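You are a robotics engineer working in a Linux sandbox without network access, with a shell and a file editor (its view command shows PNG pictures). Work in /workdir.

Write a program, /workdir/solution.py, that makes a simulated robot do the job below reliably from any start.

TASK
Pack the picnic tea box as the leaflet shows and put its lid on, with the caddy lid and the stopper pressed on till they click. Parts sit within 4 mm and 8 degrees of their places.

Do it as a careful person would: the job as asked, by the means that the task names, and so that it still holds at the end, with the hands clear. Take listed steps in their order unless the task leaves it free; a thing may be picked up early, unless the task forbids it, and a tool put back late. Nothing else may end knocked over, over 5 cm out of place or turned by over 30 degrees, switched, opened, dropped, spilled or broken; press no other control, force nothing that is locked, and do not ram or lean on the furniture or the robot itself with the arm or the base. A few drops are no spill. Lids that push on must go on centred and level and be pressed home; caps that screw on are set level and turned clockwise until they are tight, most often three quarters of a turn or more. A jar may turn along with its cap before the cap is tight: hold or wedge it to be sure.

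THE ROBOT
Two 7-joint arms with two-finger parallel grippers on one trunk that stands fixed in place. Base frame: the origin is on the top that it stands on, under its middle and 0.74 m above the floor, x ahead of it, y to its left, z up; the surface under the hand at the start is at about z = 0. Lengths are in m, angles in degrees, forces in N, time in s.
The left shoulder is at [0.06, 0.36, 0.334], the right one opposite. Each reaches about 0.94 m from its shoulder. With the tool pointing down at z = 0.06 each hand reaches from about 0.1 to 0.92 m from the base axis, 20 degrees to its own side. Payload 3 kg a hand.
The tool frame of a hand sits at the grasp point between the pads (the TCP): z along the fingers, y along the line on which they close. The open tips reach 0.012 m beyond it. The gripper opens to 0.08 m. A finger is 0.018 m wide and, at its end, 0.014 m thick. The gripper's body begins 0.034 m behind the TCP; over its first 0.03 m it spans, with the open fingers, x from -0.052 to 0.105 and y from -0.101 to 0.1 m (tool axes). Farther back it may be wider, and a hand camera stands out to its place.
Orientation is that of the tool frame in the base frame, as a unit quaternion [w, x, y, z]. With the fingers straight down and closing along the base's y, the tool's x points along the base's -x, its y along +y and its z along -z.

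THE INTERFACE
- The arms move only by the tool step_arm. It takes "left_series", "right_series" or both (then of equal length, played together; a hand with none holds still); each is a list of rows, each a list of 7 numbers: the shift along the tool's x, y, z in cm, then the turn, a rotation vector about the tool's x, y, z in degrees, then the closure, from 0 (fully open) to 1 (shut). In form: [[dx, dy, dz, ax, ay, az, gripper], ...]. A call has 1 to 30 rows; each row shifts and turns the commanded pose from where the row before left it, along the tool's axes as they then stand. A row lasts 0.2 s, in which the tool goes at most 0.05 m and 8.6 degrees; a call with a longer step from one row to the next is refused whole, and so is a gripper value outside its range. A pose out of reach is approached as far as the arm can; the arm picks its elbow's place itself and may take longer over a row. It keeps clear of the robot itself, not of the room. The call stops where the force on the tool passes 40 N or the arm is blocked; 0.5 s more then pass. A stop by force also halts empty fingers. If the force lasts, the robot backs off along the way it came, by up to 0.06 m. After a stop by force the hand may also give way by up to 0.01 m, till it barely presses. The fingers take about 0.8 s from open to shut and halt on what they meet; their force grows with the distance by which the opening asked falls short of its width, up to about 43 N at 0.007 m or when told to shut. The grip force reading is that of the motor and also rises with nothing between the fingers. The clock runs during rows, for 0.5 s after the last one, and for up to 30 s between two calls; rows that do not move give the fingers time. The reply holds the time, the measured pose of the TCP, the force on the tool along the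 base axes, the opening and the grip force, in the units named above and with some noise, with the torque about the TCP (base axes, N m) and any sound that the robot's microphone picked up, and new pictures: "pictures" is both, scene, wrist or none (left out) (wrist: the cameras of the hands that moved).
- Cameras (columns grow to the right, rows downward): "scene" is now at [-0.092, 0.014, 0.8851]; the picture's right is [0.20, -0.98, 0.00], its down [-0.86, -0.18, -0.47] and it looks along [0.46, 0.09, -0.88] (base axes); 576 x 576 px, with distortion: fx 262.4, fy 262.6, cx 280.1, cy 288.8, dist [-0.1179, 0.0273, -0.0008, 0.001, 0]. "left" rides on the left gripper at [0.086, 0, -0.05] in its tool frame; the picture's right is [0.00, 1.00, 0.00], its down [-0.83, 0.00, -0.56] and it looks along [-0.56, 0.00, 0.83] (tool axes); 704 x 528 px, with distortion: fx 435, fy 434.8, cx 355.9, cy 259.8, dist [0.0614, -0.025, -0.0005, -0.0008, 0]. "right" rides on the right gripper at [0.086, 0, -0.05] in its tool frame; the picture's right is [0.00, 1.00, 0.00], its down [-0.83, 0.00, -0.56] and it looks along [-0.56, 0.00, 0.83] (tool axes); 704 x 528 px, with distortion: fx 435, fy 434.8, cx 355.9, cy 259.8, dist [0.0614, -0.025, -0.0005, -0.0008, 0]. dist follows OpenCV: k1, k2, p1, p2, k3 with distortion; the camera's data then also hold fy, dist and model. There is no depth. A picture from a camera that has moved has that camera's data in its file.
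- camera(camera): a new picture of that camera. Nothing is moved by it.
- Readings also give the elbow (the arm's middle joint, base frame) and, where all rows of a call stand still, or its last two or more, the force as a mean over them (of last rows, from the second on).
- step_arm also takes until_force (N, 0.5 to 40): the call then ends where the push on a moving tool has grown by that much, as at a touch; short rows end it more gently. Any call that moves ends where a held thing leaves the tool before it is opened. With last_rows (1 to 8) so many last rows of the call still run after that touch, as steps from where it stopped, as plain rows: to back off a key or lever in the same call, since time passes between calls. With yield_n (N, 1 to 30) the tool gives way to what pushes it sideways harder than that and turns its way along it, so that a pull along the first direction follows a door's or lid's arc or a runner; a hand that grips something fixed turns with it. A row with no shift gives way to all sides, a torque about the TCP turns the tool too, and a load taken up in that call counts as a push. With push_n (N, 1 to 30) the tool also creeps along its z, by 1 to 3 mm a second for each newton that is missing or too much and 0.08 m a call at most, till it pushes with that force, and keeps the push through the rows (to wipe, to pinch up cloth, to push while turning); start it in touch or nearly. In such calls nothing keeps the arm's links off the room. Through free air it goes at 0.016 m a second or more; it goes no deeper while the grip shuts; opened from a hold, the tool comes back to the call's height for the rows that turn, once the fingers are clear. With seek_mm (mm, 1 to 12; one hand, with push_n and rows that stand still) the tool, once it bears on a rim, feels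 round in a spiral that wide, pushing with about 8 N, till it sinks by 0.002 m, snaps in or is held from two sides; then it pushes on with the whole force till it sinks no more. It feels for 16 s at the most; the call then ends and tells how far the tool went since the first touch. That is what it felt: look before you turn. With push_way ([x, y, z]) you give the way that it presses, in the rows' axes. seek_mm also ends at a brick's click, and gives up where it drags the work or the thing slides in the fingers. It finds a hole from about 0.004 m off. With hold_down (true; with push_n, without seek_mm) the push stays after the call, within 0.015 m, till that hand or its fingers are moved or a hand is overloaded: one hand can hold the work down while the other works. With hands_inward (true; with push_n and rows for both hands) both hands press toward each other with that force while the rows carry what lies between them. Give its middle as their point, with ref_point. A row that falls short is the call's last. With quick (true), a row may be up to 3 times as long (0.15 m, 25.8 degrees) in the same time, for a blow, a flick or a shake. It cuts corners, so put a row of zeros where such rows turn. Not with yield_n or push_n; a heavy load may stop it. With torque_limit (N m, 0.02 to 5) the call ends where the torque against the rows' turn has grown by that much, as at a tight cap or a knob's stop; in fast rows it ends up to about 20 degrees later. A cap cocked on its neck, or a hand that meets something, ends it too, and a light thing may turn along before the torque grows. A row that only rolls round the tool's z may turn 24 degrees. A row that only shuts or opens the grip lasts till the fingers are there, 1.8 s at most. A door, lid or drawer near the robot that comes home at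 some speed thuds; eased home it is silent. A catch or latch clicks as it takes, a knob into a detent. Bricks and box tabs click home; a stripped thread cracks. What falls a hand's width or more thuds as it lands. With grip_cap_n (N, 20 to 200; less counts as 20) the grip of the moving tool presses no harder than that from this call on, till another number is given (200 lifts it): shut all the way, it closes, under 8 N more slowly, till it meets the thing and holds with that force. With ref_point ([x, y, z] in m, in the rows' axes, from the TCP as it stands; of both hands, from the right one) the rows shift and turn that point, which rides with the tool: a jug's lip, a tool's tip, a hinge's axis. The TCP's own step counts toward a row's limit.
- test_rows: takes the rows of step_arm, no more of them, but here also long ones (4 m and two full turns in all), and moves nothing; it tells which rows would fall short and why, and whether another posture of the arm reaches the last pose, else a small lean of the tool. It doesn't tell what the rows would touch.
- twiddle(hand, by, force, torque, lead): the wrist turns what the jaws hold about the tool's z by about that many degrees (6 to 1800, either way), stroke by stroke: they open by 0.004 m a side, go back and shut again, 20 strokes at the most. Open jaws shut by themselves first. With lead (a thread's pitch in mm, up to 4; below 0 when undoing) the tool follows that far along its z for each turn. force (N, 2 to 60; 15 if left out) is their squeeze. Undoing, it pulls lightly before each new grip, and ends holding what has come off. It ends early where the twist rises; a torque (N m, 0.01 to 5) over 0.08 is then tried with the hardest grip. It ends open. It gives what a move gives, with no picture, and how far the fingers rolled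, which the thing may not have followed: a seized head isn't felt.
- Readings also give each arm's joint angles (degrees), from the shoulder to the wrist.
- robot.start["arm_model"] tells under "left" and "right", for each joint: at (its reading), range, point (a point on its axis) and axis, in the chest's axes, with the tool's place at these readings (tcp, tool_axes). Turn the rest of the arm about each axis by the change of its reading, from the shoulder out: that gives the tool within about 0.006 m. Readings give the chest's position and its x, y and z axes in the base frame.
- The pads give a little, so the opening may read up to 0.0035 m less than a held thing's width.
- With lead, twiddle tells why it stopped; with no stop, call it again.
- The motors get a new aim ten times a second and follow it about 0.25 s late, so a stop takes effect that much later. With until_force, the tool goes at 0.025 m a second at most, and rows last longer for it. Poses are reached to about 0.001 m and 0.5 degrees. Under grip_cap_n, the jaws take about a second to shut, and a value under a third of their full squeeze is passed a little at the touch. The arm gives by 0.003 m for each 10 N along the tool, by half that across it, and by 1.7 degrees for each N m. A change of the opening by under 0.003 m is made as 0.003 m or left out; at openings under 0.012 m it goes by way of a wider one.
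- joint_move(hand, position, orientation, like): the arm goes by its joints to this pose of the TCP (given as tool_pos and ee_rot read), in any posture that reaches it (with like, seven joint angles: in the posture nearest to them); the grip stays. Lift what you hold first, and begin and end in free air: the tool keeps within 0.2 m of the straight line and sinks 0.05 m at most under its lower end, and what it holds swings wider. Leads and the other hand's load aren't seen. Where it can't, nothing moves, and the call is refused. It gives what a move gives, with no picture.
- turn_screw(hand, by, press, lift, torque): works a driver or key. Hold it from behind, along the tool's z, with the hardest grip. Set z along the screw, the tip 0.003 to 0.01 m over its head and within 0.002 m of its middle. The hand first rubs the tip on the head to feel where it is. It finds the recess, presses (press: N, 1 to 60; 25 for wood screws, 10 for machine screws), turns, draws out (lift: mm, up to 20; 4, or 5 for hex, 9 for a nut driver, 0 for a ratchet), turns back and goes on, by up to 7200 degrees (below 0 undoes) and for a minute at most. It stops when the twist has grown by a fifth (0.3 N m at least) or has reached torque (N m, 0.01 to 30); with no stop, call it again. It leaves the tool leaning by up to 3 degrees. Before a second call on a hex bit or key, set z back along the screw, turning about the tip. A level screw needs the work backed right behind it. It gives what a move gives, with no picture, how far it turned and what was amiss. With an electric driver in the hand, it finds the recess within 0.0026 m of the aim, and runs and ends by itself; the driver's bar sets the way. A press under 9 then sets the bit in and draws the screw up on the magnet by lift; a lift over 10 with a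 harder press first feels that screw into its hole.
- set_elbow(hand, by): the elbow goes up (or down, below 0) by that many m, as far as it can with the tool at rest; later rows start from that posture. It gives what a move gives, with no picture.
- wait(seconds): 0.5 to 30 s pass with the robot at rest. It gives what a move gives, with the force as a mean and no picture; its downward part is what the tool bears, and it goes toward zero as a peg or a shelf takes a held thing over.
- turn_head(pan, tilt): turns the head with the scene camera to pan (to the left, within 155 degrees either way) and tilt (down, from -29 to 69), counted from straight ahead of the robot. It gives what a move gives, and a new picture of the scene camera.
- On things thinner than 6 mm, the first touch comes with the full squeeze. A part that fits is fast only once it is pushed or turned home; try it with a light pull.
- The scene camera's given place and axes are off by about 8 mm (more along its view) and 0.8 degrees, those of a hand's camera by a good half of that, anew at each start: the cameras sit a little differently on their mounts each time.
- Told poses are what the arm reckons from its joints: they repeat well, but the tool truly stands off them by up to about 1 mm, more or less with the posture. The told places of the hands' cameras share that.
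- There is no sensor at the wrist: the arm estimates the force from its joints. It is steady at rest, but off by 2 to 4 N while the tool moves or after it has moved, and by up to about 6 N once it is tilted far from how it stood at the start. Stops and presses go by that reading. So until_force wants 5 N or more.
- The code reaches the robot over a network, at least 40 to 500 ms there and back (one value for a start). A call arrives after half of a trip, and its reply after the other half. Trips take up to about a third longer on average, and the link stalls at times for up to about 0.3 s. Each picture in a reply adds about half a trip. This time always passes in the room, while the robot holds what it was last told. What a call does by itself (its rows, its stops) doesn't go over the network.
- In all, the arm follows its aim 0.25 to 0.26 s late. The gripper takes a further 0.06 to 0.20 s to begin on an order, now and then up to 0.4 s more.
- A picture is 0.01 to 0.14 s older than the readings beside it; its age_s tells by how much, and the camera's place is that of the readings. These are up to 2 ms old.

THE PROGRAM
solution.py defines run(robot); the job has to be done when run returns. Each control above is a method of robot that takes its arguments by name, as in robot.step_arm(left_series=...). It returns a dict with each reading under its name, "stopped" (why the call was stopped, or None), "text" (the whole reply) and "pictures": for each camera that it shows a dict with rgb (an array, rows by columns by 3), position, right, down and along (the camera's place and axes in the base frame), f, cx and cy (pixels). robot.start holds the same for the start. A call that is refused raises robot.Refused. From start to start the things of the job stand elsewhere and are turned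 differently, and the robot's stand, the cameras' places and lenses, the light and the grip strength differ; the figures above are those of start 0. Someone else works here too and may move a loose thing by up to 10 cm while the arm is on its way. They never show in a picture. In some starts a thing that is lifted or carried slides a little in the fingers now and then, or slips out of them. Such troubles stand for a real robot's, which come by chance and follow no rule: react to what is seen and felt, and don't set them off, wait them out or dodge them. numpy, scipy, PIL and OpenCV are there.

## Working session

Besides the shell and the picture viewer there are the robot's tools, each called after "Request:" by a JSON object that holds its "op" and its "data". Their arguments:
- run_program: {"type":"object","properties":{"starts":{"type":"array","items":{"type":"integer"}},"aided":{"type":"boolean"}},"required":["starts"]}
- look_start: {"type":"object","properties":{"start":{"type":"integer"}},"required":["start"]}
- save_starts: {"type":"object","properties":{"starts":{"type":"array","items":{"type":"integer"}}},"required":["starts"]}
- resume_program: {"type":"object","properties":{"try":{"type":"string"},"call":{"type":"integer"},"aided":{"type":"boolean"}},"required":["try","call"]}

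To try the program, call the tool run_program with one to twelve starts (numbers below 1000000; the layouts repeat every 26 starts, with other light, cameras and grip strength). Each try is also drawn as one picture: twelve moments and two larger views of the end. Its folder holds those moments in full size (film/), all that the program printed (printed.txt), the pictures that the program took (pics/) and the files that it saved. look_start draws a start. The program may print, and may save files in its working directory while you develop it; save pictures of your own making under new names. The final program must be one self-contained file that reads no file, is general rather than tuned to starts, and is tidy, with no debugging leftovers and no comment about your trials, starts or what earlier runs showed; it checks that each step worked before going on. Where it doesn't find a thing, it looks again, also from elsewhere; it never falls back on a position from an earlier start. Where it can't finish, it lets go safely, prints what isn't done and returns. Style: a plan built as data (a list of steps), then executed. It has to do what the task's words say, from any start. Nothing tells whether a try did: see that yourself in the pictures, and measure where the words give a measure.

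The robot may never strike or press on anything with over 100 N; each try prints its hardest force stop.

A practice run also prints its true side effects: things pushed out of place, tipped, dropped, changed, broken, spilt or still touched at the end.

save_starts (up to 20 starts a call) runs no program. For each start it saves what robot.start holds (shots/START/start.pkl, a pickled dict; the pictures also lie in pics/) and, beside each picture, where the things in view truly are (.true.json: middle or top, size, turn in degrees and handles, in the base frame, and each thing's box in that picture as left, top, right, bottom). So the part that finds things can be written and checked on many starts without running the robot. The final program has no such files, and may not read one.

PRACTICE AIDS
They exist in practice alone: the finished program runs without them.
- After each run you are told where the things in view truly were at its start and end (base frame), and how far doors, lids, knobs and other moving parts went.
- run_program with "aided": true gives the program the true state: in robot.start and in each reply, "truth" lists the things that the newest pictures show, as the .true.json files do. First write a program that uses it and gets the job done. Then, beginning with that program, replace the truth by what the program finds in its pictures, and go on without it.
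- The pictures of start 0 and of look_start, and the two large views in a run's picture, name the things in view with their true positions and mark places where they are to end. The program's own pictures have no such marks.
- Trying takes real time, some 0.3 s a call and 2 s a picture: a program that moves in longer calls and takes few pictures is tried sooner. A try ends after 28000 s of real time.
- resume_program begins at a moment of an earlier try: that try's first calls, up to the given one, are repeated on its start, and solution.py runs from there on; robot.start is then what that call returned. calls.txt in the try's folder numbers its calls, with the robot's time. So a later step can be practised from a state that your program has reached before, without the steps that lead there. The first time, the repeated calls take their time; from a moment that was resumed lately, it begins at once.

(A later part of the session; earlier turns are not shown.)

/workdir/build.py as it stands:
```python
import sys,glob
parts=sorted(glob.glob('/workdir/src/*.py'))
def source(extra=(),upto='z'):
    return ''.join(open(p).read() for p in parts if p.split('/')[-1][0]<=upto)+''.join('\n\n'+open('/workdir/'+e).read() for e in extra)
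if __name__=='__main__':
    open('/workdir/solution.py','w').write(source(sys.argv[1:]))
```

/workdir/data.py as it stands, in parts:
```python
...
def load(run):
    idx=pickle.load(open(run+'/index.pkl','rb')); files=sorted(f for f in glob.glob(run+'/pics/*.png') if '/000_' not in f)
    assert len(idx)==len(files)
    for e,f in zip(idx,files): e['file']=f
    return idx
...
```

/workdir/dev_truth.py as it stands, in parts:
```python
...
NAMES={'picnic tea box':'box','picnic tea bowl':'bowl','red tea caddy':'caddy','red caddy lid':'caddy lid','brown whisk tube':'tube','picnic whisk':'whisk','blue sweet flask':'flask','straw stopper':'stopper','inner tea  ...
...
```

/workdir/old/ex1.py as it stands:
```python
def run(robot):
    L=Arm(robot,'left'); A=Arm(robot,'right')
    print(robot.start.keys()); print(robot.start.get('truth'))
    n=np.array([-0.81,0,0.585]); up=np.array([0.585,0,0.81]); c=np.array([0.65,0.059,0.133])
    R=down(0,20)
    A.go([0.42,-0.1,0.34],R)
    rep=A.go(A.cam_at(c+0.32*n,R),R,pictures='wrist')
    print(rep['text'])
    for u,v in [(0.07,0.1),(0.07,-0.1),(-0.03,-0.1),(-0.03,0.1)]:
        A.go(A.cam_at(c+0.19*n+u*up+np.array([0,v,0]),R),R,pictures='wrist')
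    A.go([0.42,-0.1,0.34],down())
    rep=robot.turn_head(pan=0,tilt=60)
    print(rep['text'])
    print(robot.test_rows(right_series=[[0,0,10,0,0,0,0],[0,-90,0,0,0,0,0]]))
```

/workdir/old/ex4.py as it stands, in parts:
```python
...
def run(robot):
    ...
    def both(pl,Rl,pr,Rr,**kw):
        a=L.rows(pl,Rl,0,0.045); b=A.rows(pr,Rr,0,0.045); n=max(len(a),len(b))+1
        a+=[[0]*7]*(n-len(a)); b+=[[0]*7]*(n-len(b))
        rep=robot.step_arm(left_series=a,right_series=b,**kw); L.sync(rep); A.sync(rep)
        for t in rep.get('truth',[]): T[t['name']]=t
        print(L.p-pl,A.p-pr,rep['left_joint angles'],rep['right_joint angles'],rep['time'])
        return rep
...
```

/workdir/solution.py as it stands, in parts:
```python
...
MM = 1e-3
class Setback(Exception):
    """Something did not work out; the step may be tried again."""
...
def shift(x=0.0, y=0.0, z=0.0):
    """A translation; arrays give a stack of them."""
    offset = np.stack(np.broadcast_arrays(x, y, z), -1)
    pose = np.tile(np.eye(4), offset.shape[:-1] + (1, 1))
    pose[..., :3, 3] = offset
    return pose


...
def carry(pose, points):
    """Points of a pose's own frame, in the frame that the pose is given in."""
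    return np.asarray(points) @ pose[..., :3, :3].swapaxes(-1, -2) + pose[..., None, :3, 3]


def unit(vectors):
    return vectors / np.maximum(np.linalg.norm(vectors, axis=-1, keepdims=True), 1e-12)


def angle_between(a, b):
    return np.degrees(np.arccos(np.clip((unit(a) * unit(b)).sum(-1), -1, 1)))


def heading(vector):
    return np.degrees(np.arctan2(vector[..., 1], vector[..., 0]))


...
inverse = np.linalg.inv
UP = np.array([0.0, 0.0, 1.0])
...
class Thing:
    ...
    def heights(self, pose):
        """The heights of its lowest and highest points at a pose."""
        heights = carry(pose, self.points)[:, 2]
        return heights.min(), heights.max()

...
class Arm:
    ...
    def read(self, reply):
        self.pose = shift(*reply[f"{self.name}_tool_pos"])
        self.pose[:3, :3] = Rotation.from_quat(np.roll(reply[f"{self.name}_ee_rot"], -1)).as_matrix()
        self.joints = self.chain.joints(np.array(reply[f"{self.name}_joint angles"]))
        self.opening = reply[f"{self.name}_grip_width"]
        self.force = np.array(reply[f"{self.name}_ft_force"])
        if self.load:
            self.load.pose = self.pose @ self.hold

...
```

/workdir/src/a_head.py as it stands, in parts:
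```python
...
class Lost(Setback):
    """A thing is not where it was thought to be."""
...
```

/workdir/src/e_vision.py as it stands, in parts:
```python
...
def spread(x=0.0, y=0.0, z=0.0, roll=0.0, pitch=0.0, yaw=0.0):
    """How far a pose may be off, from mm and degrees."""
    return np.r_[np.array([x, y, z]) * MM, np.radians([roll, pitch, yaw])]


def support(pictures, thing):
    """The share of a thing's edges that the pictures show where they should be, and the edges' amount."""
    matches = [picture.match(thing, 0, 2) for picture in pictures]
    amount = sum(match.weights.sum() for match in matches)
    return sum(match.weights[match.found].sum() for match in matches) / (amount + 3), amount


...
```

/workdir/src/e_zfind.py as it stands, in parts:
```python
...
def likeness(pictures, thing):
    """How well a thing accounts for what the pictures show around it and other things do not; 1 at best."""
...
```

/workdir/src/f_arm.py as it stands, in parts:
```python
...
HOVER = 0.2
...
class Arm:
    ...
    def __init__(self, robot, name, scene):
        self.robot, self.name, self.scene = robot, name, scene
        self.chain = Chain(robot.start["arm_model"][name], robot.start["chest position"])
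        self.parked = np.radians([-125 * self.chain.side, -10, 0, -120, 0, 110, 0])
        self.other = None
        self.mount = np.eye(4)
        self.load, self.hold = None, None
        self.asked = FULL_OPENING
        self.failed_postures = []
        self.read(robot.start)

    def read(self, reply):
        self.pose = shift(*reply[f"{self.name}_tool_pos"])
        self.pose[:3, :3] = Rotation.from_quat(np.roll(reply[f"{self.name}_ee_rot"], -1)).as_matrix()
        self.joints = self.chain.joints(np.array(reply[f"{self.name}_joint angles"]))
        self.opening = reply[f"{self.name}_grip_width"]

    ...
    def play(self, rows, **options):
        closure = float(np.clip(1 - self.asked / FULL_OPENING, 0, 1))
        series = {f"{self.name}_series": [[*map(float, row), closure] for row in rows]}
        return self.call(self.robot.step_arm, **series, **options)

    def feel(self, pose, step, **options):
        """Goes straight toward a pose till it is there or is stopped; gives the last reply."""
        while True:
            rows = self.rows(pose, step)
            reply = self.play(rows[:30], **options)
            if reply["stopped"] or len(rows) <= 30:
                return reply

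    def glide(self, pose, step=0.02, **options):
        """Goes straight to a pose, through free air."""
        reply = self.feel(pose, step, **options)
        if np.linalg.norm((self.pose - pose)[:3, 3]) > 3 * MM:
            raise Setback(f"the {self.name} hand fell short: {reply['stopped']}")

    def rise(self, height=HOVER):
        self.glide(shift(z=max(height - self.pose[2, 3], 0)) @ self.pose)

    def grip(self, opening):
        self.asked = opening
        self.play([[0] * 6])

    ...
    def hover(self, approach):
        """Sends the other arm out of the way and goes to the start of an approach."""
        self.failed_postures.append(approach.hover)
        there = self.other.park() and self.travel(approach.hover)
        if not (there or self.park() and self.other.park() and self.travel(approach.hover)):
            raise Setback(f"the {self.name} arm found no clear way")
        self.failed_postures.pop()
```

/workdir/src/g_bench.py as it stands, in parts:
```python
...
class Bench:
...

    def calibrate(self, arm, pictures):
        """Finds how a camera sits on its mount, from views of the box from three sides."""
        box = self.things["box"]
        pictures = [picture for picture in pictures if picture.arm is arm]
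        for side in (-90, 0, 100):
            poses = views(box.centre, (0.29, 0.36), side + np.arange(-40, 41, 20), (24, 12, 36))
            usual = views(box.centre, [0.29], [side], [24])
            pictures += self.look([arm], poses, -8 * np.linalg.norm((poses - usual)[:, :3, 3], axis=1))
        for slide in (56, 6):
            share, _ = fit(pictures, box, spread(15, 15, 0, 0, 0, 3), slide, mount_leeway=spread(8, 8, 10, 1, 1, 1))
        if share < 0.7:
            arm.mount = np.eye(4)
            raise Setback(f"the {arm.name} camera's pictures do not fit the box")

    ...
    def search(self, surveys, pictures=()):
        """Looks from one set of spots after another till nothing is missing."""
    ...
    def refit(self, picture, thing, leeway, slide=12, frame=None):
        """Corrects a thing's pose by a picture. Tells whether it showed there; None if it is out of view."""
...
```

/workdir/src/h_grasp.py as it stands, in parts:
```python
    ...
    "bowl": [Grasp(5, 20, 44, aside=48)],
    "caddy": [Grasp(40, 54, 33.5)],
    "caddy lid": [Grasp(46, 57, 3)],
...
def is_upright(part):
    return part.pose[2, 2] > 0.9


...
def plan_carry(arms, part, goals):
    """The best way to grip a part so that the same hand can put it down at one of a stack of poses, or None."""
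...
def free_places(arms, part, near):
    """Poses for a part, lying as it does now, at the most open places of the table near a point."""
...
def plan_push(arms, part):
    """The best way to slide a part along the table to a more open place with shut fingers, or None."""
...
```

View /workdir/start0/pics/000_scene.png

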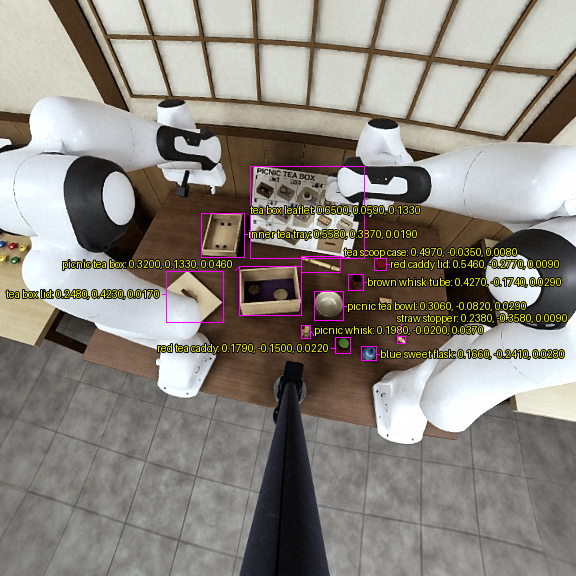

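```bash
cd /workdir && cat t_plan.py; cat vis.py; cat data.py; cat fake.py; ls runs; python -c "
import json
d=json.load(open('shots/0/pics/000_scene.true.json')) if False else None
import glob
print(glob.glob('shots/0/*'),glob.glob('shots/0/pics/*'))
"
```

```text
import build,sys,time; G={}; exec(build.source(['dev_truth.py']),G); globals().update(G)
from fake import Fake
from data import *
np.set_printoptions(precision=2,suppress=True,linewidth=220)
STANDS=pickle.load(open('tmp/stands.pkl','rb'))
for i in map(int,sys.argv[1:]):
    r=Fake(i,G); p=Packer(r); T=p.things; take_truth(T,r.start['truth'])
    if i<24:
        for e in load(RUNS[i])[:10][::-1]: take_truth(T,e['truth'])
        for n,pose in STANDS[i].items(): T[n].pose=pose
    else: T['stand'].pose=shift(0.4,-0.6)
    line='%2d '%i; t=time.time()
    for step in PLAN[:6]+[PLAN[6].by_way_of]+PLAN[6:]:
        part=T[step.part]; line+=' |'
        if part.pose is None: line+=' %s ?'%step.part[:5]; part.pose=p.seat(step); continue
        say=lambda m:'%s%.0f'%(m.approach.arm.name[0],angle_between((part.pose@m.tool)[:3,2],-UP))
        for k in range(4):
            m=plan_carry(p.arms,part,p.seat(step)@part.spins)
            if m: line+=' '+say(m); break
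            goals=free_places(p.arms,part,p.seat(step)[:3,3]); m=plan_carry(p.arms,part,goals)
            if m:
                line+=' MOVE'+say(m); part.pose=goals[m.approach.arm.approach(goals@m.tool,0.03,ignore=part).choice]; continue
            m=plan_push(p.arms,part)
            if m: line+=' PUSH'+say(m)+str((m.push[:2]*100).round().astype(int)); part.pose=shift(*m.push*0.9)@part.pose; continue
            line+=' '+step.part.upper()+'!!!!'; break
        part.pose=p.seat(step)
        if step.holder=='stand': part.pose=shift(z=-0.004)@part.pose
    print(line,round(time.time()-t),flush=True)
import build,sys,time; exec(build.source(['dev_truth.py']))
from data import *
np.set_printoptions(precision=2,suppress=True,linewidth=220)
class FA:
    def __init__(s,scene): s.scene=scene; s.mount=np.eye(4)
def world():
    things=catalogue(); scene=list(things.values())
    st=pickle.load(open('/workdir/shots/0/start.pkl','rb'))
    scene+=[Chain(st['arm_model'][h],st['chest position']).foot for h in ('left','right')]
    return things,{h:FA(scene) for h in ('left','right')}
def pic(e,arms):
    a=arms[e['hand']]; a.pose=e['tool']; a.opening=e['opening']; return Picture(dict(e['shot'],rgb=rgb(e)),a)
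def draw(p,things,crop=None,zoom=1,gamma=0.7,found=True):
    im=(255*(p.shot['rgb']/255.)**gamma).astype(np.uint8)[...,::-1].copy(); o=np.zeros(2)
    if crop:
        uv=p.project(carry(things[0].pose,things[0].points)); c=(uv.max(0)+uv.min(0))/2; half=(uv.max(0)-uv.min(0)).max()/2*1.15+4; zoom=crop/2/half; o=c-half
    im=cv2.warpAffine(im,np.array([[zoom,0,-o[0]*zoom],[0,zoom,-o[1]*zoom]]),(crop,crop) if crop else (int(704*zoom),int(528*zoom)),flags=cv2.INTER_CUBIC)
    for t in things:
        m=p.match(t,0,2); uv=(p.project(carry(t.pose,m.points))-o)*zoom
        for q,f in zip(uv,m.found): cv2.circle(im,tuple(np.round(q*16).astype(int).tolist()),16,(0,255,0) if f else (255,0,255),-1,cv2.LINE_AA,4)
    return im[::-1,::-1].copy()
def sheet(ims,cols,out='tmp/a.png'):
    ims=list(ims)
    while len(ims)%cols: ims.append(ims[0]*0)
    cv2.imwrite(out,np.vstack([np.hstack(ims[i:i+cols]) for i in range(0,len(ims),cols)]))
def mvec(m): return np.r_[m[:3,3]*1000,np.degrees(Rotation.from_matrix(m[:3,:3]).as_rotvec())]
import pickle,glob,cv2,numpy as np,json
def load(run):
    idx=pickle.load(open(run+'/index.pkl','rb')); files=sorted(f for f in glob.glob(run+'/pics/*.png') if '/000_' not in f)
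    assert len(idx)==len(files)
    for e,f in zip(idx,files): e['file']=f
    return idx
def rgb(e): return cv2.imread(e['file'])[...,::-1].copy()
RUNS=sorted(glob.glob('/workdir/runs/00[89]_start*'),key=lambda r:int(r.split('start')[1]))
import pickle,json,glob,numpy as np,sys,os
from scipy.spatial.transform import Rotation
class Fake:
    class Refused(Exception): pass
    def __init__(s,i,G):
        s.start=pickle.load(open(f'/workdir/shots/{i}/start.pkl','rb')); s.G=G
        T={}
        for f in glob.glob(f'/workdir/shots/{i}/pics/*.true.json'):
            for t in json.load(open(f))['things']: T[t['name']]=t
        s.start['truth']=list(T.values()); s.st=dict(s.start); s.n=0
        s.ch={h:G['Chain'](s.start['arm_model'][h],s.start['chest position']) for h in ('left','right')}
    def set(s,h,q):
        T=s.ch[h].tool(q); s.st[h+'_joint angles']=s.ch[h].readings(q); s.st[h+'_tool_pos']=T[:3,3]; s.st[h+'_ee_rot']=np.roll(Rotation.from_matrix(T[:3,:3]).as_quat(),1)
        return dict(s.st)
    def joint_move(s,hand,position,orientation,like): s.n+=1; return s.set(hand,s.ch[hand].joints(np.array(like)))
    def wait(s,seconds): return dict(s.st)
    def camera(s,camera): return dict(s.st)
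    def step_arm(s,**k): return dict(s.st)
if __name__=='__main__':
    os.chdir('/workdir/tmp'); G={}; exec(open('/workdir/solution.py').read(),G)
    for i in map(int,sys.argv[1:]):
        r=Fake(i,G); G['run'](r); print(i,r.n); print(open('log.txt').read())
003_start0
004_start0
005_start0
006_start0
006_start1
006_start2
006_start3
007_start0
008_start0
008_start1
008_start10
008_start11
008_start2
008_start3
008_start4
008_start5
008_start6
008_start7
008_start8
008_start9
009_start12
009_start13
009_start14
009_start15
009_start16
009_start17
009_start18
009_start19
009_start20
009_start21
009_start22
009_start23
['shots/0/start.pkl', 'shots/0/pics'] ['shots/0/pics/000_scene.png', 'shots/0/pics/000_left.json', 'shots/0/pics/000_left.png', 'shots/0/pics/000_scene.json', 'shots/0/pics/000_scene.true.json', 'shots/0/pics/000_right.true.json', 'shots/0/pics/000_right.png', 'shots/0/pics/000_left.true.json', 'shots/0/pics/000_right.json']
```

```bash
cd /workdir && ls runs/008_start0 runs/008_start0/pics | head -40; cat $(ls shots/0/pics/*scene*true.json) | head -c 2500; tail -5 runs/008_start0/calls.txt
```

```text
runs/008_start0:
calls.txt
film
film.png
index.pkl
log.txt
pics
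printed.txt
solution.py
truth.json

runs/008_start0/pics:
000_left.json
000_left.png
000_right.json
000_right.png
000_scene.json
000_scene.png
008_right.json
008_right.png
011_right.json
011_right.png
016_right.json
016_right.png
021_right.json
021_right.png
025_right.json
025_right.png
034_left.json
034_left.png
038_left.json
038_left.png
042_left.json
042_left.png
046_left.json
046_left.png
050_left.json
050_left.png
058_right.json
058_right.png
{"time_s": 0.0, "things": [{"name": "picnic tea box", "centre": [0.32, 0.133, 0.046], "size": [0.205, 0.14, 0.092], "yaw": 106.0, "tilt": 0, "foot_top_z": [0.0, 0.092], "box": [239, 266, 301, 315]}, {"name": "picnic tea bowl", "centre": [0.306, -0.082, 0.029], "size": [0.102, 0.099, 0.058], "yaw": 32.0, "tilt": 0, "foot_top_z": [0.0, 0.058], "box": [314, 291, 343, 320]}, {"name": "red tea caddy", "centre": [0.179, -0.15, 0.022], "size": [0.046, 0.046, 0.043], "yaw": 147.0, "tilt": 0, "foot_top_z": [0.0, 0.043], "box": [335, 337, 350, 353]}, {"name": "brown whisk tube", "centre": [0.427, -0.174, 0.029], "size": [0.041, 0.041, 0.058], "yaw": 147.0, "tilt": 0, "foot_top_z": [0.0, 0.058], "box": [348, 274, 363, 290]}, {"name": "picnic whisk", "centre": [0.198, -0.02, 0.037], "size": [0.031, 0.031, 0.074], "yaw": 169.0, "tilt": 0, "foot_top_z": [0.0, 0.074], "box": [301, 325, 310, 338]}, {"name": "blue sweet flask", "centre": [0.166, -0.241, 0.028], "size": [0.042, 0.042, 0.056], "yaw": -4.0, "tilt": 0, "foot_top_z": [0.0, 0.056], "box": [361, 346, 376, 360]}, {"name": "inner tea tray", "centre": [0.558, 0.387, 0.019], "size": [0.205, 0.14, 0.038], "yaw": 8.0, "tilt": 0, "foot_top_z": [0.0, 0.038], "box": [201, 213, 244, 257]}, {"name": "tea scoop case", "centre": [0.497, -0.035, 0.008], "size": [0.16, 0.015, 0.015], "yaw": 80.0, "tilt":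 0, "foot_top_z": [0.0, 0.015], "box": [301, 256, 340, 272]}, {"name": "tea box lid", "centre": [0.248, 0.423, 0.017], "size": [0.205, 0.14, 0.034], "yaw": 60.0, "tilt": 0, "foot_top_z": [0.0, 0.034], "box": [166, 271, 223, 322]}, {"name": "red caddy lid", "centre": [0.546, -0.277, 0.009], "size": [0.047, 0.047, 0.019], "yaw": -68.0, "tilt": 0, "foot_top_z": [0.0, 0.019], "box": [374, 258, 386, 270]}, {"name": "straw stopper", "centre": [0.238, -0.358, 0.009], "size": [0.017, 0.017, 0.029], "yaw": -152.0, "tilt": 90, "foot_top_z": [0.0, 0.017], "box": [397, 336, 405, 343]}, {"name": "tea box leaflet", "centre": [0.65, 0.059, 0.133], "size": [0.42, 0.193, 0.265], "yaw": -90.0, "tilt": 0, "foot_top_z": [0.0, 0.265], "box": [250, 166, 364, 258]}]}89 182.2 s camera
90 185.7 s joint_move
91 187.9 s joint_move
92 189.3 s wait
93 189.8 s camera
```

```bash
cd /workdir && cat > src/i_skills.py <<'EOF'


# ---------------------------------------------------------------- handling the parts

@dataclass
class Step:
    """Puts a part on a seat of its holder (x, y, z; mm), into which it goes by `depth`."""
    part: str
    holder: str
    seat: tuple
    depth: float
    pressed: bool = False
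    by_way_of: "Step" = None


IN_HAND = spread(3, 0.7, 3, 2, 8, 2)
IN_BOX = spread(3, 3, 0, 0, 0, 0)
AS_LEFT = spread(3, 3, 3, 3, 3, 3)


class Packer(Bench):
    """Carries out the steps."""

    def seat(self, step):
        return self.things[step.holder].pose @ shift(*np.array(step.seat) * MM)

    # -- picking up

    def close_in(self, part, move, opening):
        """Looks at a part from high and from low, and brings the fingers down around or beside it."""
        arm, planned = move.approach.arm, part.centre
        arm.hover(move.approach)
        arm.grip(opening)
        over = part.heights(part.pose)[1] + 0.03 - (part.pose @ move.tool)[2, 3]
        for lift, options in ((over, {}), (0.0, {"step": 0.005, "until_force": 8})):
            if not self.refit(arm.picture(), part, ON_TABLE):
                raise Lost(part, f"the {part} is not where it was")
            if np.linalg.norm(part.centre - planned) > 0.012:
                raise Setback(f"the {part} has moved")
            arm.glide(shift(z=lift) @ part.pose @ move.tool, **options)

    def take(self, part, move):
        arm = move.approach.arm
        self.close_in(part, move, move.grasp.opening * MM)
        arm.grip(0.0)
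        if not -4.5 < arm.opening / MM - move.grasp.width < 3 + 12 * bool(move.grasp.yaw):
            raise Lost(part, f"the fingers missed the {part}")
        arm.load, arm.hold, arm.grasp = part, inverse(arm.pose) @ part.pose, move.grasp
        self.check_hold(arm, arm.picture())
        arm.glide(shift(z=0.012) @ arm.pose, 0.004)
        arm.rise()

    def push(self, part, move):
        arm = move.approach.arm
        self.close_in(part, move, 0.0)
        arm.glide(shift(*move.push) @ arm.pose, 0.005, until_force=10)
        part.move(shift(*move.push - 0.008 * unit(move.push)) @ part.pose)
        arm.glide(shift(*-0.005 * unit(move.push)) @ arm.pose)
        arm.rise()

    def check_hold(self, arm, picture):
        """Measures how the load sits in the fingers."""
        if self.refit(picture, arm.load, IN_HAND, frame=arm.pose):
            arm.hold = inverse(arm.pose) @ arm.load.pose

    # -- putting down

    def check_holder(self, picture, holder):
        box = self.things["box"]
        if holder.name != "stand" and self.refit(picture, box, ON_TABLE) is False:
            raise Lost(box, "the box is not where it was")
        if holder is not box:
            self.refit(picture, holder, IN_BOX, 6)

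    def bring(self, arm, goals):
        """Carries the load over one of a stack of poses and tells which."""
        approach = arm.approach(goals @ inverse(arm.hold), arm.grasp.opening * MM)
        if not approach:
            raise Setback(f"the {arm.load} cannot be put down as it is held")
        arm.hover(approach)
        return approach.choice

    def let_go(self, arm):
        part, arm.load = arm.load, None
        arm.grip(arm.grasp.opening * MM)
        arm.glide(shift(z=0.04) @ arm.pose, 0.008)
        self.refit(arm.picture(), part, AS_LEFT, 6)
        arm.rise()

    def set_down(self, arm, goals):
        """Puts the load on the table."""
        goal = goals[self.bring(arm, goals)]
        self.check_hold(arm, arm.picture())
        arm.glide(shift(z=0.02) @ goal @ inverse(arm.hold))
        arm.feel(shift(z=-4 * MM) @ goal @ inverse(arm.hold), 2 * MM, until_force=6)
        self.let_go(arm)

    def put(self, arm, step):
        """Brings the load over its seat, lines it up by eye, lowers it till it bears and lets go."""
        part, holder = arm.load, self.things[step.holder]
        spin = part.spins[self.bring(arm, self.seat(step) @ part.spins)]
        entry = (step.depth + 6) * MM
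        for lift in (entry + 0.02, entry, entry):
            picture = arm.picture()
            self.check_hold(arm, picture)
            self.check_holder(picture, holder)
            target = self.seat(step) @ spin @ inverse(arm.hold)
            arm.glide(shift(z=arm.pose[2, 3] - target[2, 3]) @ target)
            arm.glide(shift(z=lift) @ target, 0.005, until_force=8)
        arm.feel(shift(z=-8 * MM) @ target, 1.5 * MM, until_force=6)
        self.check_hold(arm, arm.picture())
        if step.pressed:
            for force in (12, 20, 30):
                arm.play([[0] * 6] * 8, push_n=force, push_way=(-UP @ arm.pose[:3, :3]).tolist())
            self.check_hold(arm, arm.picture())
        self.let_go(arm)

    # -- whole steps

    def perform(self, step):
        part = self.things[step.part]
        for _ in range(5):
            stage = step.by_way_of if step.by_way_of and not is_upright(part) else step
            seat = self.seat(stage)
            move = plan_carry(self.arms, part, seat @ part.spins)
            if move:
                self.take(part, move)
                self.put(move.approach.arm, stage)
                if stage is step:
                    self.things[step.holder].riders.append(part)
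                    return
                continue
            places = free_places(self.arms, part, seat[:3, 3])
            move = plan_carry(self.arms, part, places)
            if move:
                self.take(part, move)
                self.set_down(move.approach.arm, places)
                continue
            move = plan_push(self.arms, part)
            if not move:
                break
            self.push(part, move)
        raise Setback(f"no hand can bring the {part} to its place")

    def regroup(self, setback):
        for arm in self.arms:
            if arm.pose[2, 3] < HOVER - 0.01:
                if not arm.load:
                    arm.grip(max(arm.asked, arm.opening + 0.012))
                arm.rise()
        if isinstance(setback, Lost):
            x, y, _ = setback.thing.centre
            setback.thing.pose = None
            self.search([[(x, y)], *SURVEYS])
EOF
cat > dev_log.py <<'EOF'
import traceback
np.set_printoptions(precision=1,suppress=True,linewidth=250)
LOG=open('log.txt','w'); REC=[]; STATE={'n':0,'t':0,'truth':{},'step':'survey'}
def L(*a): print(*a,file=LOG,flush=True)
def mvec(m): return np.r_[m[:3,3]*1000,np.degrees(Rotation.from_matrix(m[:3,:3]).as_rotvec())]
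def terr(thing,pose=None):
    pose=thing.pose if pose is None else pose
    t=STATE['truth'].get(thing.name)
    if t is None or pose is None: return ''
    c=carry(pose,[thing.middle])[0]; tilt=angle_between(pose[:3,2],UP)
    yaw='' if len(thing.spins)>4 else ' dyaw %.1f'%((heading(pose[:3,0])-t['yaw']+90)%180-90 if len(thing.spins)>1 else (heading(pose[:3,0])-t['yaw']+180)%360-180)
    return 'err %s tilt %.1f/%s%s'%((c-t['centre'])*1000,tilt,t['tilt'],yaw)+('' if t['n']==STATE['n'] else ' (old)')
class Spy2:
    def __init__(s,robot):
        s.r=robot; s.start=robot.start; s.Refused=robot.Refused; s.note(robot.start)
    def note(s,rep):
        for t in rep.get('truth') or []:
            if t['name'] in NAMES: STATE['truth'][NAMES[t['name']]]=dict(t,n=STATE['n'])
    def __getattr__(s,n):
        f=getattr(s.r,n)
        def g(**k):
            STATE['n']+=1
            try: rep=f(**k)
            except s.Refused as e:
                L(STATE['n'],n,'REFUSED',e); raise
            s.note(rep); STATE['t']=rep.get('time',STATE['t'])
            h=k.get('hand') or ('left' if 'left_series' in k else 'right' if 'right_series' in k else None)
            if h:
                o={a:b for a,b in k.items() if a in('until_force','push_n','seek_mm','yield_n')}
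                extra=[l for l in rep['text'].split('\n') if l.strip() and not l.startswith(('left_','right_','time','chest','head'))]
                L(STATE['n'],'%.0fs'%STATE['t'],n[:4],h[0],len(k.get(h+'_series',[])),o or '','p',np.array(rep[h+'_tool_pos'])*1000,'F',np.array(rep[h+'_ft_force']),'w %.1f'%(rep[h+'_grip_width']*1000),'g %.0f'%rep[h+'_grasp_force'],'STOP '+rep['stopped'] if rep['stopped'] else '',' | '.join(extra)[:400],{a:b for a,b in rep.items() if 'sound' in a} or '')
            return rep
        return g
def wrap(owner,name,before=None,after=None):
    f=owner[name] if isinstance(owner,dict) else getattr(owner,name)
    def g(*a,**k):
        c=before(*a,**k) if before else None; t=time.process_time(); r=f(*a,**k)
        if after: after(c,r,time.process_time()-t,*a,**k)
        return r
    if isinstance(owner,dict): owner[name]=g
    else: setattr(owner,name,g)
def snap(arm): return {t.name:t.pose for t in arm.scene if t.pose is not None}
def on_picture(c,p,dt,arm):
    p.n=STATE['n']
    REC.append(dict(n=p.n,hand=arm.name,tool=arm.pose,opening=arm.opening,mount=arm.mount,poses=snap(arm),load=arm.load and arm.load.name,step=STATE['step'],shot={a:b for a,b in p.shot.items() if a!='rgb'},truth=[t for t in STATE['truth'].values() if t['n']==p.n]))
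    L(p.n,'picture',arm.name[0])
wrap(Arm,'picture',after=on_picture)
def on_refit(old,r,dt,self,picture,thing,leeway,slide=12,frame=None):
    d=(carry(thing.pose,[thing.middle])[0]-carry(old,[thing.middle])[0])*1000
    L('   refit',thing,r,'sup %.2f/%.0f like %.2f'%(*support([picture],thing),likeness([picture],thing)),'moved',d,mvec(thing.pose@inverse(old))[3:],terr(thing),'hold %s'%mvec(inverse(picture.arm.pose)@thing.pose)[:3] if frame is not None else '')
    REC[-1].setdefault('after',{})[thing.name]=thing.pose
wrap(Bench,'refit',lambda self,picture,thing,*a,**k:thing.pose,on_refit)
wrap(Bench,'accept',after=lambda c,r,dt,self,thing,sure,pose:L('   accept',thing,'%.2f'%sure,terr(thing,pose)))
wrap(Bench,'calibrate',after=lambda c,r,dt,self,arm,p:L('   mount',arm.name,mvec(arm.mount),terr(self.things['box'])))
def on_plan(c,m,dt,arms,part,*a): L('   plan',part,m and (m.approach.arm.name,'lean %.0f'%angle_between((part.pose@m.tool)[:3,2],-UP),'score %.1f'%m.score,m.grasp,m.push),'%.0fs'%dt)
wrap(globals(),'plan_carry',after=on_plan); wrap(globals(),'plan_push',after=on_plan)
def on_step(self,step): STATE['step']=step.part; L('=== STEP',step.part,STATE['n'],'%.0fs'%STATE['t'])
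wrap(Packer,'perform',on_step)
def on_release(self,arm): L('   release',arm.load,'z %.1f'%(arm.load.pose[2,3]*1000),'in box',mvec(inverse(self.things['box'].pose)@arm.load.pose)[:3])
wrap(Packer,'let_go',on_release)
wrap(Packer,'regroup',lambda self,s:L('!!! SETBACK',repr(s)))
_run=run
def run(robot):
    try: _run(Spy2(robot))
    except Exception: L(traceback.format_exc()); print(traceback.format_exc()[-300:])
    finally:
        L('END %.0fs cpu %.0f'%(STATE['t'],time.process_time())); pickle.dump(REC,open('rec.pkl','wb'))
EOF
python - <<'EOF'
import re
s=open('/workdir/src/f_arm.py').read()
s=s.replace("self.load, self.hold = None, None","self.load, self.hold, self.grasp = None, None, None")
open('/workdir/src/f_arm.py','w').write(s)
EOF
python build.py dev_truth.py dev_log.py && python -c "
import ast;ast.parse(open('/workdir/solution.py').read())"
```

```text
(no output)
```

Request:
{"op": "run_program", "data": {"starts": [0,1,3,4], "aided": true}}

```text
start 0: the program ran to its end; ended at 235 s after 94 calls; force stops 0; side effects: none; picture: runs/010_start0/film.png
truly, at the start (base frame, m): picnic tea box middle [0.32, 0.133, 0.046], turned 106.0 degrees; picnic tea bowl middle [0.306, -0.082, 0.029], turned 32.0 degrees; red tea caddy middle [0.179, -0.15, 0.022], turned 147.0 degrees; brown whisk tube middle [0.427, -0.174, 0.029], turned 147.0 degrees; picnic whisk middle [0.198, -0.02, 0.037], turned 169.0 degrees; blue sweet flask middle [0.166, -0.241, 0.028], turned -4.0 degrees; inner tea tray middle [0.558, 0.387, 0.019], turned 8.0 degrees; tea scoop case middle [0.497, -0.035, 0.008], turned 80.0 degrees; tea box lid middle [0.248, 0.423, 0.017], turned 60.0 degrees; red caddy lid middle [0.546, -0.277, 0.009],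 turned -68.0 degrees; straw stopper middle [0.238, -0.358, 0.009], turned -152.0 degrees; tea box leaflet middle [0.65, 0.059, 0.133], turned -90.0 degrees
truly, at the end (base frame, m): picnic tea box middle [0.32, 0.133, 0.046], turned 106.0 degrees; red tea caddy middle [0.18, -0.149, 0.022], turned 143.0 degrees; brown whisk tube middle [0.427, -0.174, 0.029], turned 147.0 degrees; picnic whisk middle [0.198, -0.02, 0.037], turned 169.0 degrees; blue sweet flask middle [0.166, -0.241, 0.028], turned -4.0 degrees; tea scoop case middle [0.497, -0.035, 0.008], turned 80.0 degrees; tea box lid middle [0.248, 0.423, 0.017], turned 60.0 degrees; red caddy lid middle [0.546, -0.277, 0.009], turned -68.0 degrees; straw stopper middle [0.238, -0.358, 0.009], turned -152.0 degrees
caddy the fingers missed the caddy
erview(spots)]
                            ~~~~~~~~~~~~~^^^^^^^
  File "solution.py", line 881, in overview
    self.look([self.arms[y < 0]], views((x, y, 0), [0.55], yaws, [0]), -np.abs(yaws) / 15)]
               ~~~~~~~~~^^^^^^^
TypeError: tuple indices must be integers or slices, not numpy.bool

start 1: the program ran to its end; ended at 177 s after 58 calls; force stops 0; side effects: none; picture: runs/010_start1/film.png
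truly, at the start (base frame, m): picnic tea box middle [0.365, -0.058, 0.046], turned -95.0 degrees; picnic tea bowl middle [0.197, -0.183, 0.029], turned -77.0 degrees; red tea caddy middle [0.29, -0.611, 0.022], turned 149.0 degrees; brown whisk tube middle [0.344, -0.345, 0.029], turned 96.0 degrees; picnic whisk middle [0.485, -0.031, 0.037], turned 177.0 degrees; blue sweet flask middle [0.34, -0.266, 0.028], turned 137.0 degrees; inner tea tray middle [0.417, 0.194, 0.019], turned 35.0 degrees; tea scoop case middle [0.513, -0.441, 0.008], turned -77.0 degrees; tea box lid middle [0.13, 0.177, 0.017], turned 24.0 degrees; red caddy lid middle [0.356, -0.431, 0.009], turned -2.0 degrees; straw stopper middle [0.526, -0.227, 0.009], turned -41.0 degrees; tea box leaflet middle [0.678, -0.177, 0.133], turned -92.0 degrees
truly, at the end (base frame, m): picnic tea box middle [0.365, -0.058, 0.046], turned -95.0 degrees; picnic tea bowl middle [0.185, -0.11, 0.029], turned -78.0 degrees; brown whisk tube middle [0.344, -0.345, 0.029], turned 96.0 degrees; picnic whisk middle [0.485, -0.031, 0.037], turned 177.0 degrees; tea scoop case middle [0.513, -0.441, 0.008], turned -77.0 degrees; tea box lid middle [0.13, 0.177, 0.017], turned 24.0 degrees; red caddy lid middle [0.356, -0.431, 0.009], turned -2.0 degrees
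bowl the bowl is not where it was
erview(spots)]
                            ~~~~~~~~~~~~~^^^^^^^
  File "solution.py", line 881, in overview
    self.look([self.arms[y < 0]], views((x, y, 0), [0.55], yaws, [0]), -np.abs(yaws) / 15)]
               ~~~~~~~~~^^^^^^^
TypeError: tuple indices must be integers or slices, not numpy.bool

start 3: the program ran to its end; ended at 240 s after 99 calls; force stops 0; side effects: none; picture: runs/010_start3/film.png
truly, at the start (base frame, m): picnic tea box middle [0.228, -0.071, 0.046], turned 171.0 degrees; picnic tea bowl middle [0.42, -0.262, 0.029], turned -66.0 degrees; red tea caddy middle [0.481, -0.547, 0.022], turned 57.0 degrees; brown whisk tube middle [0.23, -0.282, 0.029], turned 53.0 degrees; picnic whisk middle [0.497, -0.049, 0.037], turned 173.0 degrees; blue sweet flask middle [0.232, -0.187, 0.028], turned 82.0 degrees; inner tea tray middle [0.531, 0.171, 0.019], turned 173.0 degrees; tea scoop case middle [0.256, -0.44, 0.008], turned 179.0 degrees; tea box lid middle [0.182, 0.207, 0.017], turned -170.0 degrees; straw stopper middle [0.504, -0.144, 0.009], turned -46.0 degrees; tea box leaflet middle [0.659, -0.161, 0.133], turned -89.0 degrees
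truly, at the end (base frame, m): picnic tea box middle [0.228, -0.072, 0.046], turned 171.0 degrees; picnic tea bowl middle [0.268, -0.079, 0.036], turned 52.0 degrees; red tea caddy middle [0.481, -0.548, 0.022], turned 49.0 degrees; brown whisk tube middle [0.23, -0.282, 0.029], turned 53.0 degrees; picnic whisk middle [0.497, -0.049, 0.037], turned 173.0 degrees; blue sweet flask middle [0.232, -0.187, 0.028], turned 82.0 degrees; inner tea tray middle [0.531, 0.171, 0.019], turned 173.0 degrees; tea scoop case middle [0.256, -0.44, 0.008], turned 179.0 degrees; tea box lid middle [0.182, 0.207, 0.017], turned -170.0 degrees; straw stopper middle [0.504, -0.144, 0.009], turned -46.0 degrees; tea box leaflet middle [0.659, -0.161, 0.133], turned -89.0 degrees
caddy the fingers missed the caddy
erview(spots)]
                            ~~~~~~~~~~~~~^^^^^^^
  File "solution.py", line 881, in overview
    self.look([self.arms[y < 0]], views((x, y, 0), [0.55], yaws, [0]), -np.abs(yaws) / 15)]
               ~~~~~~~~~^^^^^^^
TypeError: tuple indices must be integers or slices, not numpy.bool

start 4: the program ran to its end; ended at 188 s after 88 calls; force stops 0; side effects: none; picture: runs/010_start4/film.png
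truly, at the start (base frame, m): picnic tea box middle [0.447, 0.101, 0.046], turned 65.0 degrees; picnic tea bowl middle [0.221, -0.055, 0.029], turned -19.0 degrees; red tea caddy middle [0.275, 0.118, 0.022], turned 117.0 degrees; brown whisk tube middle [0.092, -0.138, 0.029], turned -15.0 degrees; picnic whisk middle [0.269, -0.361, 0.037], turned 154.0 degrees; blue sweet flask middle [0.202, -0.249, 0.028], turned 174.0 degrees; inner tea tray middle [0.555, 0.438, 0.019], turned 81.0 degrees; tea scoop case middle [0.449, -0.166, 0.008], turned 93.0 degrees; tea box lid middle [0.256, 0.367, 0.017], turned -170.0 degrees; red caddy lid middle [0.309, -0.202, 0.009], turned 17.0 degrees; straw stopper middle [0.324, -0.058, 0.009], turned 4.0 degrees; tea box leaflet middle [0.689, 0.05, 0.133], turned -90.0 degrees
truly, at the end (base frame, m): picnic tea box middle [0.447, 0.101, 0.046], turned 65.0 degrees; picnic tea bowl middle [0.429, 0.063, 0.036], turned -56.0 degrees; red tea caddy middle [0.279, 0.118, 0.022], turned 108.0 degrees; brown whisk tube middle [0.092, -0.138, 0.029], turned -15.0 degrees; picnic whisk middle [0.269, -0.361, 0.037], turned 154.0 degrees; blue sweet flask middle [0.202, -0.249, 0.028], turned 174.0 degrees; inner tea tray middle [0.555, 0.438, 0.019], turned 81.0 degrees; tea scoop case middle [0.449, -0.166, 0.008], turned 93.0 degrees; tea box lid middle [0.256, 0.367, 0.017], turned -170.0 degrees; red caddy lid middle [0.309, -0.202, 0.009], turned 17.0 degrees; straw stopper middle [0.324, -0.058, 0.009], turned 4.0 degrees; tea box leaflet middle [0.689, 0.05, 0.133], turned -90.0 degrees
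caddy the fingers missed the caddy
erview(spots)]
                            ~~~~~~~~~~~~~^^^^^^^
  File "solution.py", line 881, in overview
    self.look([self.arms[y < 0]], views((x, y, 0), [0.55], yaws, [0]), -np.abs(yaws) / 15)]
               ~~~~~~~~~^^^^^^^
TypeError: tuple indices must be integers or slices, not numpy.bool
```

```bash
cd /workdir; cut -c1-260 runs/010_start3/log.txt | grep -v "^[0-9]* [0-9]*s join" | head -120
```

```text
1 2s step l 7  p [654.9 103.  419.9] F [ 0.2 -2.4  0.6] w 80.0 g 0  left joints allow a turn about the tool's z of: [240.0, -100.0] 
2 5s step r 8  p [ 556.5 -338.8  419.8] F [ 2.   2.2 -1.4] w 80.0 g 0  right joints allow a turn about the tool's z of: [120.0, -210.0] 
9 picture r
12 picture r
18 picture l
21 picture l
   accept leaflet 1.25 err [-31.8   6.1  -0.4] tilt 0.0/0 dyaw 2.7 (old)
   accept box 1.62 err [-6.8  3.5  0. ] tilt 0.0/0 dyaw -0.2
24 picture l
27 picture l
30 picture l
   mount left [-1.1  2.  -7.1 -0.6  0.1 -0.6] err [0.7 0.3 0. ] tilt 0.0/0 dyaw 0.3
38 picture r
41 picture r
44 picture r
   mount right [-5.   2.7  0.3  0.1 -0.2  0.3] err [-0.3 -0.2  0. ] tilt 0.0/0 dyaw 0.1
   accept leaflet 1.64 err [-27.6   1.   -0.4] tilt 0.0/0 dyaw -0.6 (old)
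   accept lid 1.79 err [0.6 1.3 0. ] tilt 0.0/0 dyaw -0.1
   accept tray 1.64 err [0.3 1.  0. ] tilt 0.0/0 dyaw 0.2
   accept bowl 1.48 err [0.7 0.4 0.3] tilt 0.0/0
   accept scoop case 1.73 err [-0.3  0.1 -0.4] tilt 0.0/0 dyaw 0.1
   accept stand 1.82 
   accept caddy 1.76 err [ 0.3 -1.1 -1. ] tilt 0.0/0
   accept caddy lid 1.33 err [0.4 0.1 0.4] tilt 0.0/0 (old)
   accept flask 1.32 err [-0.1  0.6  0. ] tilt 0.0/0
   accept whisk 1.52 err [ 0.5 -0.1  0.3] tilt 0.0/0
   accept tube 1.52 err [ 0.1 -0.4  0. ] tilt 0.0/0
   accept stopper 1.77 err [ 0.4 -0.2 -0.5] tilt 90.0/90
=== STEP bowl 44 105s
   plan bowl ('left', 'lean 0', 'score 11.0', Grasp(width=5, opening=20, tips=44, along=0.0, aside=48, yaw=0.0, lying=False, cost=0.0), None) 1s
52 158s step l 1  p [ 458.1 -229.9  200. ] F [ 1.2 -2.1  0.7] w 19.9 g 0  left joints allow a turn about the tool's z of: [40.0, -320.0] 
54 picture l
   refit bowl True sup 0.85/160 like 0.58 moved [1.1 0.9 0. ] [ 0.  0. -2.] err [1.9 1.3 0.3] tilt 0.0/0 
55 162s step l 6  p [ 458.5 -230.6   88.1] F [-0.1 -2.1  1. ] w 19.9 g 0  left joints allow a turn about the tool's z of: [50.0, -320.0] 
57 picture l
   refit bowl True sup 0.79/104 like 0.62 moved [-0.2 -0.4  0. ] [ 0.   0.  -0.6] err [1.7 0.9 0.3] tilt 0.0/0 
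58 166s step l 7 {'until_force': 8} p [ 459.3 -231.8   55.5] F [-0.4 -2.5  1.7] w 19.9 g 0  left joints allow a turn about the tool's z of: [50.0, -320.0] 
59 167s step l 1  p [ 458.8 -232.7   56.9] F [-2.1 -2.6  3.7] w 5.9 g 38  left joints allow a turn about the tool's z of: [50.0, -320.0] 
61 picture l
   refit bowl True sup 0.70/56 like 0.50 moved [ 0.4 -1.3  1.9] [-0.2  0.3 -1. ] err [ 1.1 -1.2  1.2] tilt 0.1/1 hold [ 0.4 46.6 55.6]
62 171s step l 3  p [ 459.1 -231.7   67.1] F [-0.2 -2.2 -1.2] w 5.9 g 38  left joints allow a turn about the tool's z of: [50.0, -320.0] 
63 173s step l 7  p [ 460.1 -231.4  200.2] F [ 0.2 -0.7 -1. ] w 5.9 g 38  left joints allow a turn about the tool's z of: [40.0, -320.0] 
66 picture l
   refit bowl True sup 0.71/56 like 0.33 moved [-0.9  1.3 -1.6] [ 1.1  2.1 -0.4] err [-0.3  1.5  0.4] tilt 2.2/2 hold [ 1.4 44.  57.2]
   refit box True sup 0.78/370 like 0.60 moved [1.  0.8 0. ] [0.  0.  0.2] err [0.6 0.5 0. ] tilt 0.0/0 dyaw 0.3 
67 181s step l 1  p [224.3 -60.3 199.4] F [ 0.5 -1.5 -1.8] w 5.9 g 38  left joints allow a turn about the tool's z of: [170.0, -160.0] 
68 186s step l 21 {'until_force': 8} p [224.5 -60.6  97.1] F [-0.3 -2.7 -1.9] w 5.9 g 39  left joints allow a turn about the tool's z of: [210.0, -200.0] 
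70 picture l
   refit bowl True sup 0.62/51 like 0.52 moved [ 0.3 -0.6 -0.1] [-0.4  0.1  0.4] err [0.6 1.5 0.5] tilt 0.2/0 hold [ 0.7 44.5 57.4]
   refit box True sup 0.56/145 like 0.42 moved [ 1.5 -0.6  0. ] [0. 0. 0.] err [ 2.1 -0.1  0. ] tilt 0.0/0 dyaw 0.3 
71 190s step l 1  p [226.3 -59.9  97.3] F [-0.5 -1.9 -1.1] w 5.9 g 38  left joints allow a turn about the tool's z of: [210.0, -200.0] 
72 192s step l 5 {'until_force': 8} p [225.5 -60.2  76.1] F [ 0.7 -1.6 -0.9] w 5.9 g 38  left joints allow a turn about the tool's z of: [210.0, -200.0] 
74 picture l
   refit bowl True sup 0.68/30 like 0.53 moved [0.8 0.5 0.9] [-0.4 -0.6  0.6] err [1.4 0.9 1.7] tilt 0.7/1 hold [ 1.3 45.5 56.5]
   refit box True sup 0.72/82 like 0.60 moved [0.1 0.  0. ] [ 0.  0. -0.] err [ 2.2 -0.   0. ] tilt 0.0/0 dyaw 0.3 
75 195s step l 1  p [225.7 -60.3  76.1] F [-0.5 -0.8 -0.1] w 5.9 g 38  left joints allow a turn about the tool's z of: [210.0, -200.0] 
76 196s step l 1 {'until_force': 8} p [224.6 -59.7  75.3] F [-0.3 -1.6 -1.4] w 5.9 g 38  left joints allow a turn about the tool's z of: [210.0, -200.0] 
77 199s step l 15 {'until_force': 6} p [224.9 -59.8  63.2] F [ 0.5 -2.1 -0.6] w 5.9 g 38 STOP stopped in row 12 (left hand): the force on the tool changed by as much as was asked; the commanded pose now lies on the row's line, as far along as the tool got left
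79 picture l
   refit bowl None sup 0.33/11 like 0.43 moved [0. 0. 0.] [-0.  0.  0.] err [1.4 1.9 1.9] tilt 0.2/1 hold [ 1.3 45.5 56.5]
   release bowl z 8.7 in box [-39.8   0.2   8.7]
80 202s step l 1  p [225.9 -60.2  63.6] F [ 0.2 -1.9  0.5] w 19.9 g 0  left joints allow a turn about the tool's z of: [210.0, -200.0] 
81 204s step l 5  p [225.2 -59.9 103.5] F [-0.8 -2.7 -0.4] w 19.9 g 0  left joints allow a turn about the tool's z of: [210.0, -200.0] 
83 picture l
   refit bowl True sup 0.82/70 like 0.69 moved [-0.8 -1.3 -0.8] [-0.6  1.  -0.5] err [0.6 0.5 1.1] tilt 1.2/0 
84 208s step l 5  p [225.  -59.8 199.8] F [-0.8 -3.3 -0.6] w 19.9 g 0  left joints allow a turn about the tool's z of: [160.0, -160.0] 
=== STEP caddy 84 208s
   plan caddy ('right', 'lean 0', 'score 9.9', Grasp(width=40, opening=54, tips=33.5, along=0.0, aside=0.0, yaw=0.0, lying=False, cost=0.0), None) 1s
90 226s step r 1  p [ 481.3 -547.8  200.1] F [-0.5  0.  -1.5] w 53.8 g 0  right joints allow a turn about the tool's z of: [140.0, -180.0] 
92 picture r
   refit caddy True sup 0.92/165 like 0.90 moved [0.4 0.3 0. ] [0.  0.  3.8] err [ 0.8 -0.8 -1. ] tilt 0.0/0 
93 231s step r 7  p [ 482.5 -548.    71.7] F [2.2 1.1 0.8] w 53.8 g 0  right joints allow a turn about the tool's z of: [190.0, -220.0] 
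95 picture r
   refit caddy True sup 0.84/143 like 0.96 moved [1.1 0.1 0. ] [ 0.   0.  -0.5] err [ 1.9 -0.7 -1. ] tilt 0.0/0 
96 235s step r 6 {'until_force': 8} p [ 483.5 -548.2   44.9] F [ 2.4  0.9 -0.1] w 53.8 g 0  right joints allow a turn about the tool's z of: [190.0, -220.0] 
97 237s step r 1  p [ 483.4 -548.1   45. ] F [2.2 1.  0. ] w 43.3 g 38  right joints allow a turn about the tool's z of: [190.0, -220.0] 
!!! SETBACK Lost('the fingers missed the caddy')
98 238s step r 1  p [ 483.4 -548.1   45. ] F [ 2.3  0.9 -0.4] w 55.4 g 0  right joints allow a turn about the tool's z of: [190.0, -220.0] 
99 240s step r 8  p [ 483.7 -548.   200.3] F [ 0.2 -0.2 -1.6] w 55.4 g 0  right joints allow a turn about the tool's z of: [150.0, -180.0] 
Traceback (most recent call last):
  File "solution.py", line 1241, in run
    packer.perform(step)
    ~~~~~~~~~~~~~~^^^^^^
  File "solution.py", line 1313, in g
    c=before(*a,**k) if before else None; t=time.process_time(); r=f(*a,**k)
                                                                   ~^^^^^^^^
  File "solution.py", line 1189, in perform
    self.take(part, move)
    ~~~~~~~~~^^^^^^^^^^^^
  File "solution.py", line 1109, in take
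    raise Lost(part, f"the fingers missed the {part}")
<run_path>.Lost: the fingers missed the caddy

During handling of the above exception, another exception occurred:

Traceback (most recent call last):
  File "solution.py", line 1340, in run
    try: _run(Spy2(robot))
         ~~~~^^^^^^^^^^^^^
  File "solution.py", line 1245, in run
    packer.regroup(setback)
    ~~~~~~~~~~~~~~^^^^^^^^^
  File "solution.py", line 1313, in g
    c=before(*a,**k) if before else None; t=time.process_time(); r=f(*a,**k)
                                                                   ~^^^^^^^^
  File "solution.py", line 1216, in regroup
    self.search([[(x, y)], *SURVEYS])
    ~~~~~~~~~~~^^^^^^^^^^^^^^^^^^^^^^
  File "solution.py", line 927, in search
    pictures = [*pictures, *self.overview(spots)]
                            ~~~~~~~~~~~~~^^^^^^^
  File "solution.py", line 881, in overview
    self.look([self.arms[y < 0]], views((x, y, 0), [0.55], yaws, [0]), -np.abs(yaws) / 15)]
               ~~~~~~~~~^^^^^^^
TypeError: tuple indices must be integers or slices, not numpy.bool

END 240s cpu 66
```

```bash
cd /workdir && sed -i 's/self.arms\[y < 0\]/self.arms[int(y < 0)]/' src/g_bench.py && sed -i 's/"caddy": \[Grasp(40, 54, 33.5)\]/"caddy": [Grasp(44, 55, 32)]/' src/h_grasp.py && python - <<'EOF'
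s=open('/workdir/dev_log.py').read()
s=s.replace("if l.strip() and not l.startswith(","if l.strip() and 'joints allow' not in l and not l.startswith(")
s=s.replace("'STOP '+rep['stopped'] if rep['stopped'] else ''","'STOP '+rep['stopped'].replace('the force on the tool changed by as much as was asked; the commanded pose now lies on the row\\'s line, as far along as the tool got','touch') if rep['stopped'] else ''")
s=s.replace("' | '.join(extra)[:400]","' | '.join(e for e in extra if not e.startswith('stopped in'))[:400]")
s=s.replace("print(traceback.format_exc()[-300:])","print(traceback.format_exc()[-100:])")
open('/workdir/dev_log.py','w').write(s)
EOF
python build.py dev_truth.py dev_log.py; grep -h "w 43\|w 44\|w 45\|w 4[0-2]" runs/010_start[04]/log.txt | cut -c1-100; ls runs/010_start3/pics | tail -8; python - <<'EOF'
import cv2,numpy as np
ims=[cv2.imread('/workdir/runs/010_start3/pics/%s.png'%n) for n in ('061_left','074_left','079_left','095_right')]
cv2.imwrite('/workdir/tmp/a.png',np.vstack([np.hstack(ims[:2]),np.hstack(ims[2:])]))
EOF
```

```text
92 231s step l 1  p [ 178.9 -152.3   44.8] F [-0.2  1.1  0.2] w 43.2 g 43  left joints allow a turn 
86 184s step r 1  p [275.1 117.5  45.2] F [ 0.8 -0.4  1.4] w 43.2 g 35  right joints allow a turn ab
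100_left.json
100_left.png
104_left.json
104_left.png
115_right.json
115_right.png
118_right.json
118_right.png[ WARN:0@0.009] global loadsave.cpp:275 findDecoder imread_('/workdir/runs/010_start3/pics/061_left.png'): can't open/read file: check file path/integrity
[ WARN:0@0.035] global loadsave.cpp:275 findDecoder imread_('/workdir/runs/010_start3/pics/095_right.png'): can't open/read file: check file path/integrity
Traceback (most recent call last):
  File "<stdin>", line 3, in <module>
ValueError: all the input arrays must have same number of dimensions, but the array at index 0 has 1 dimension(s) and the array at index 1 has 3 dimension(s)
```

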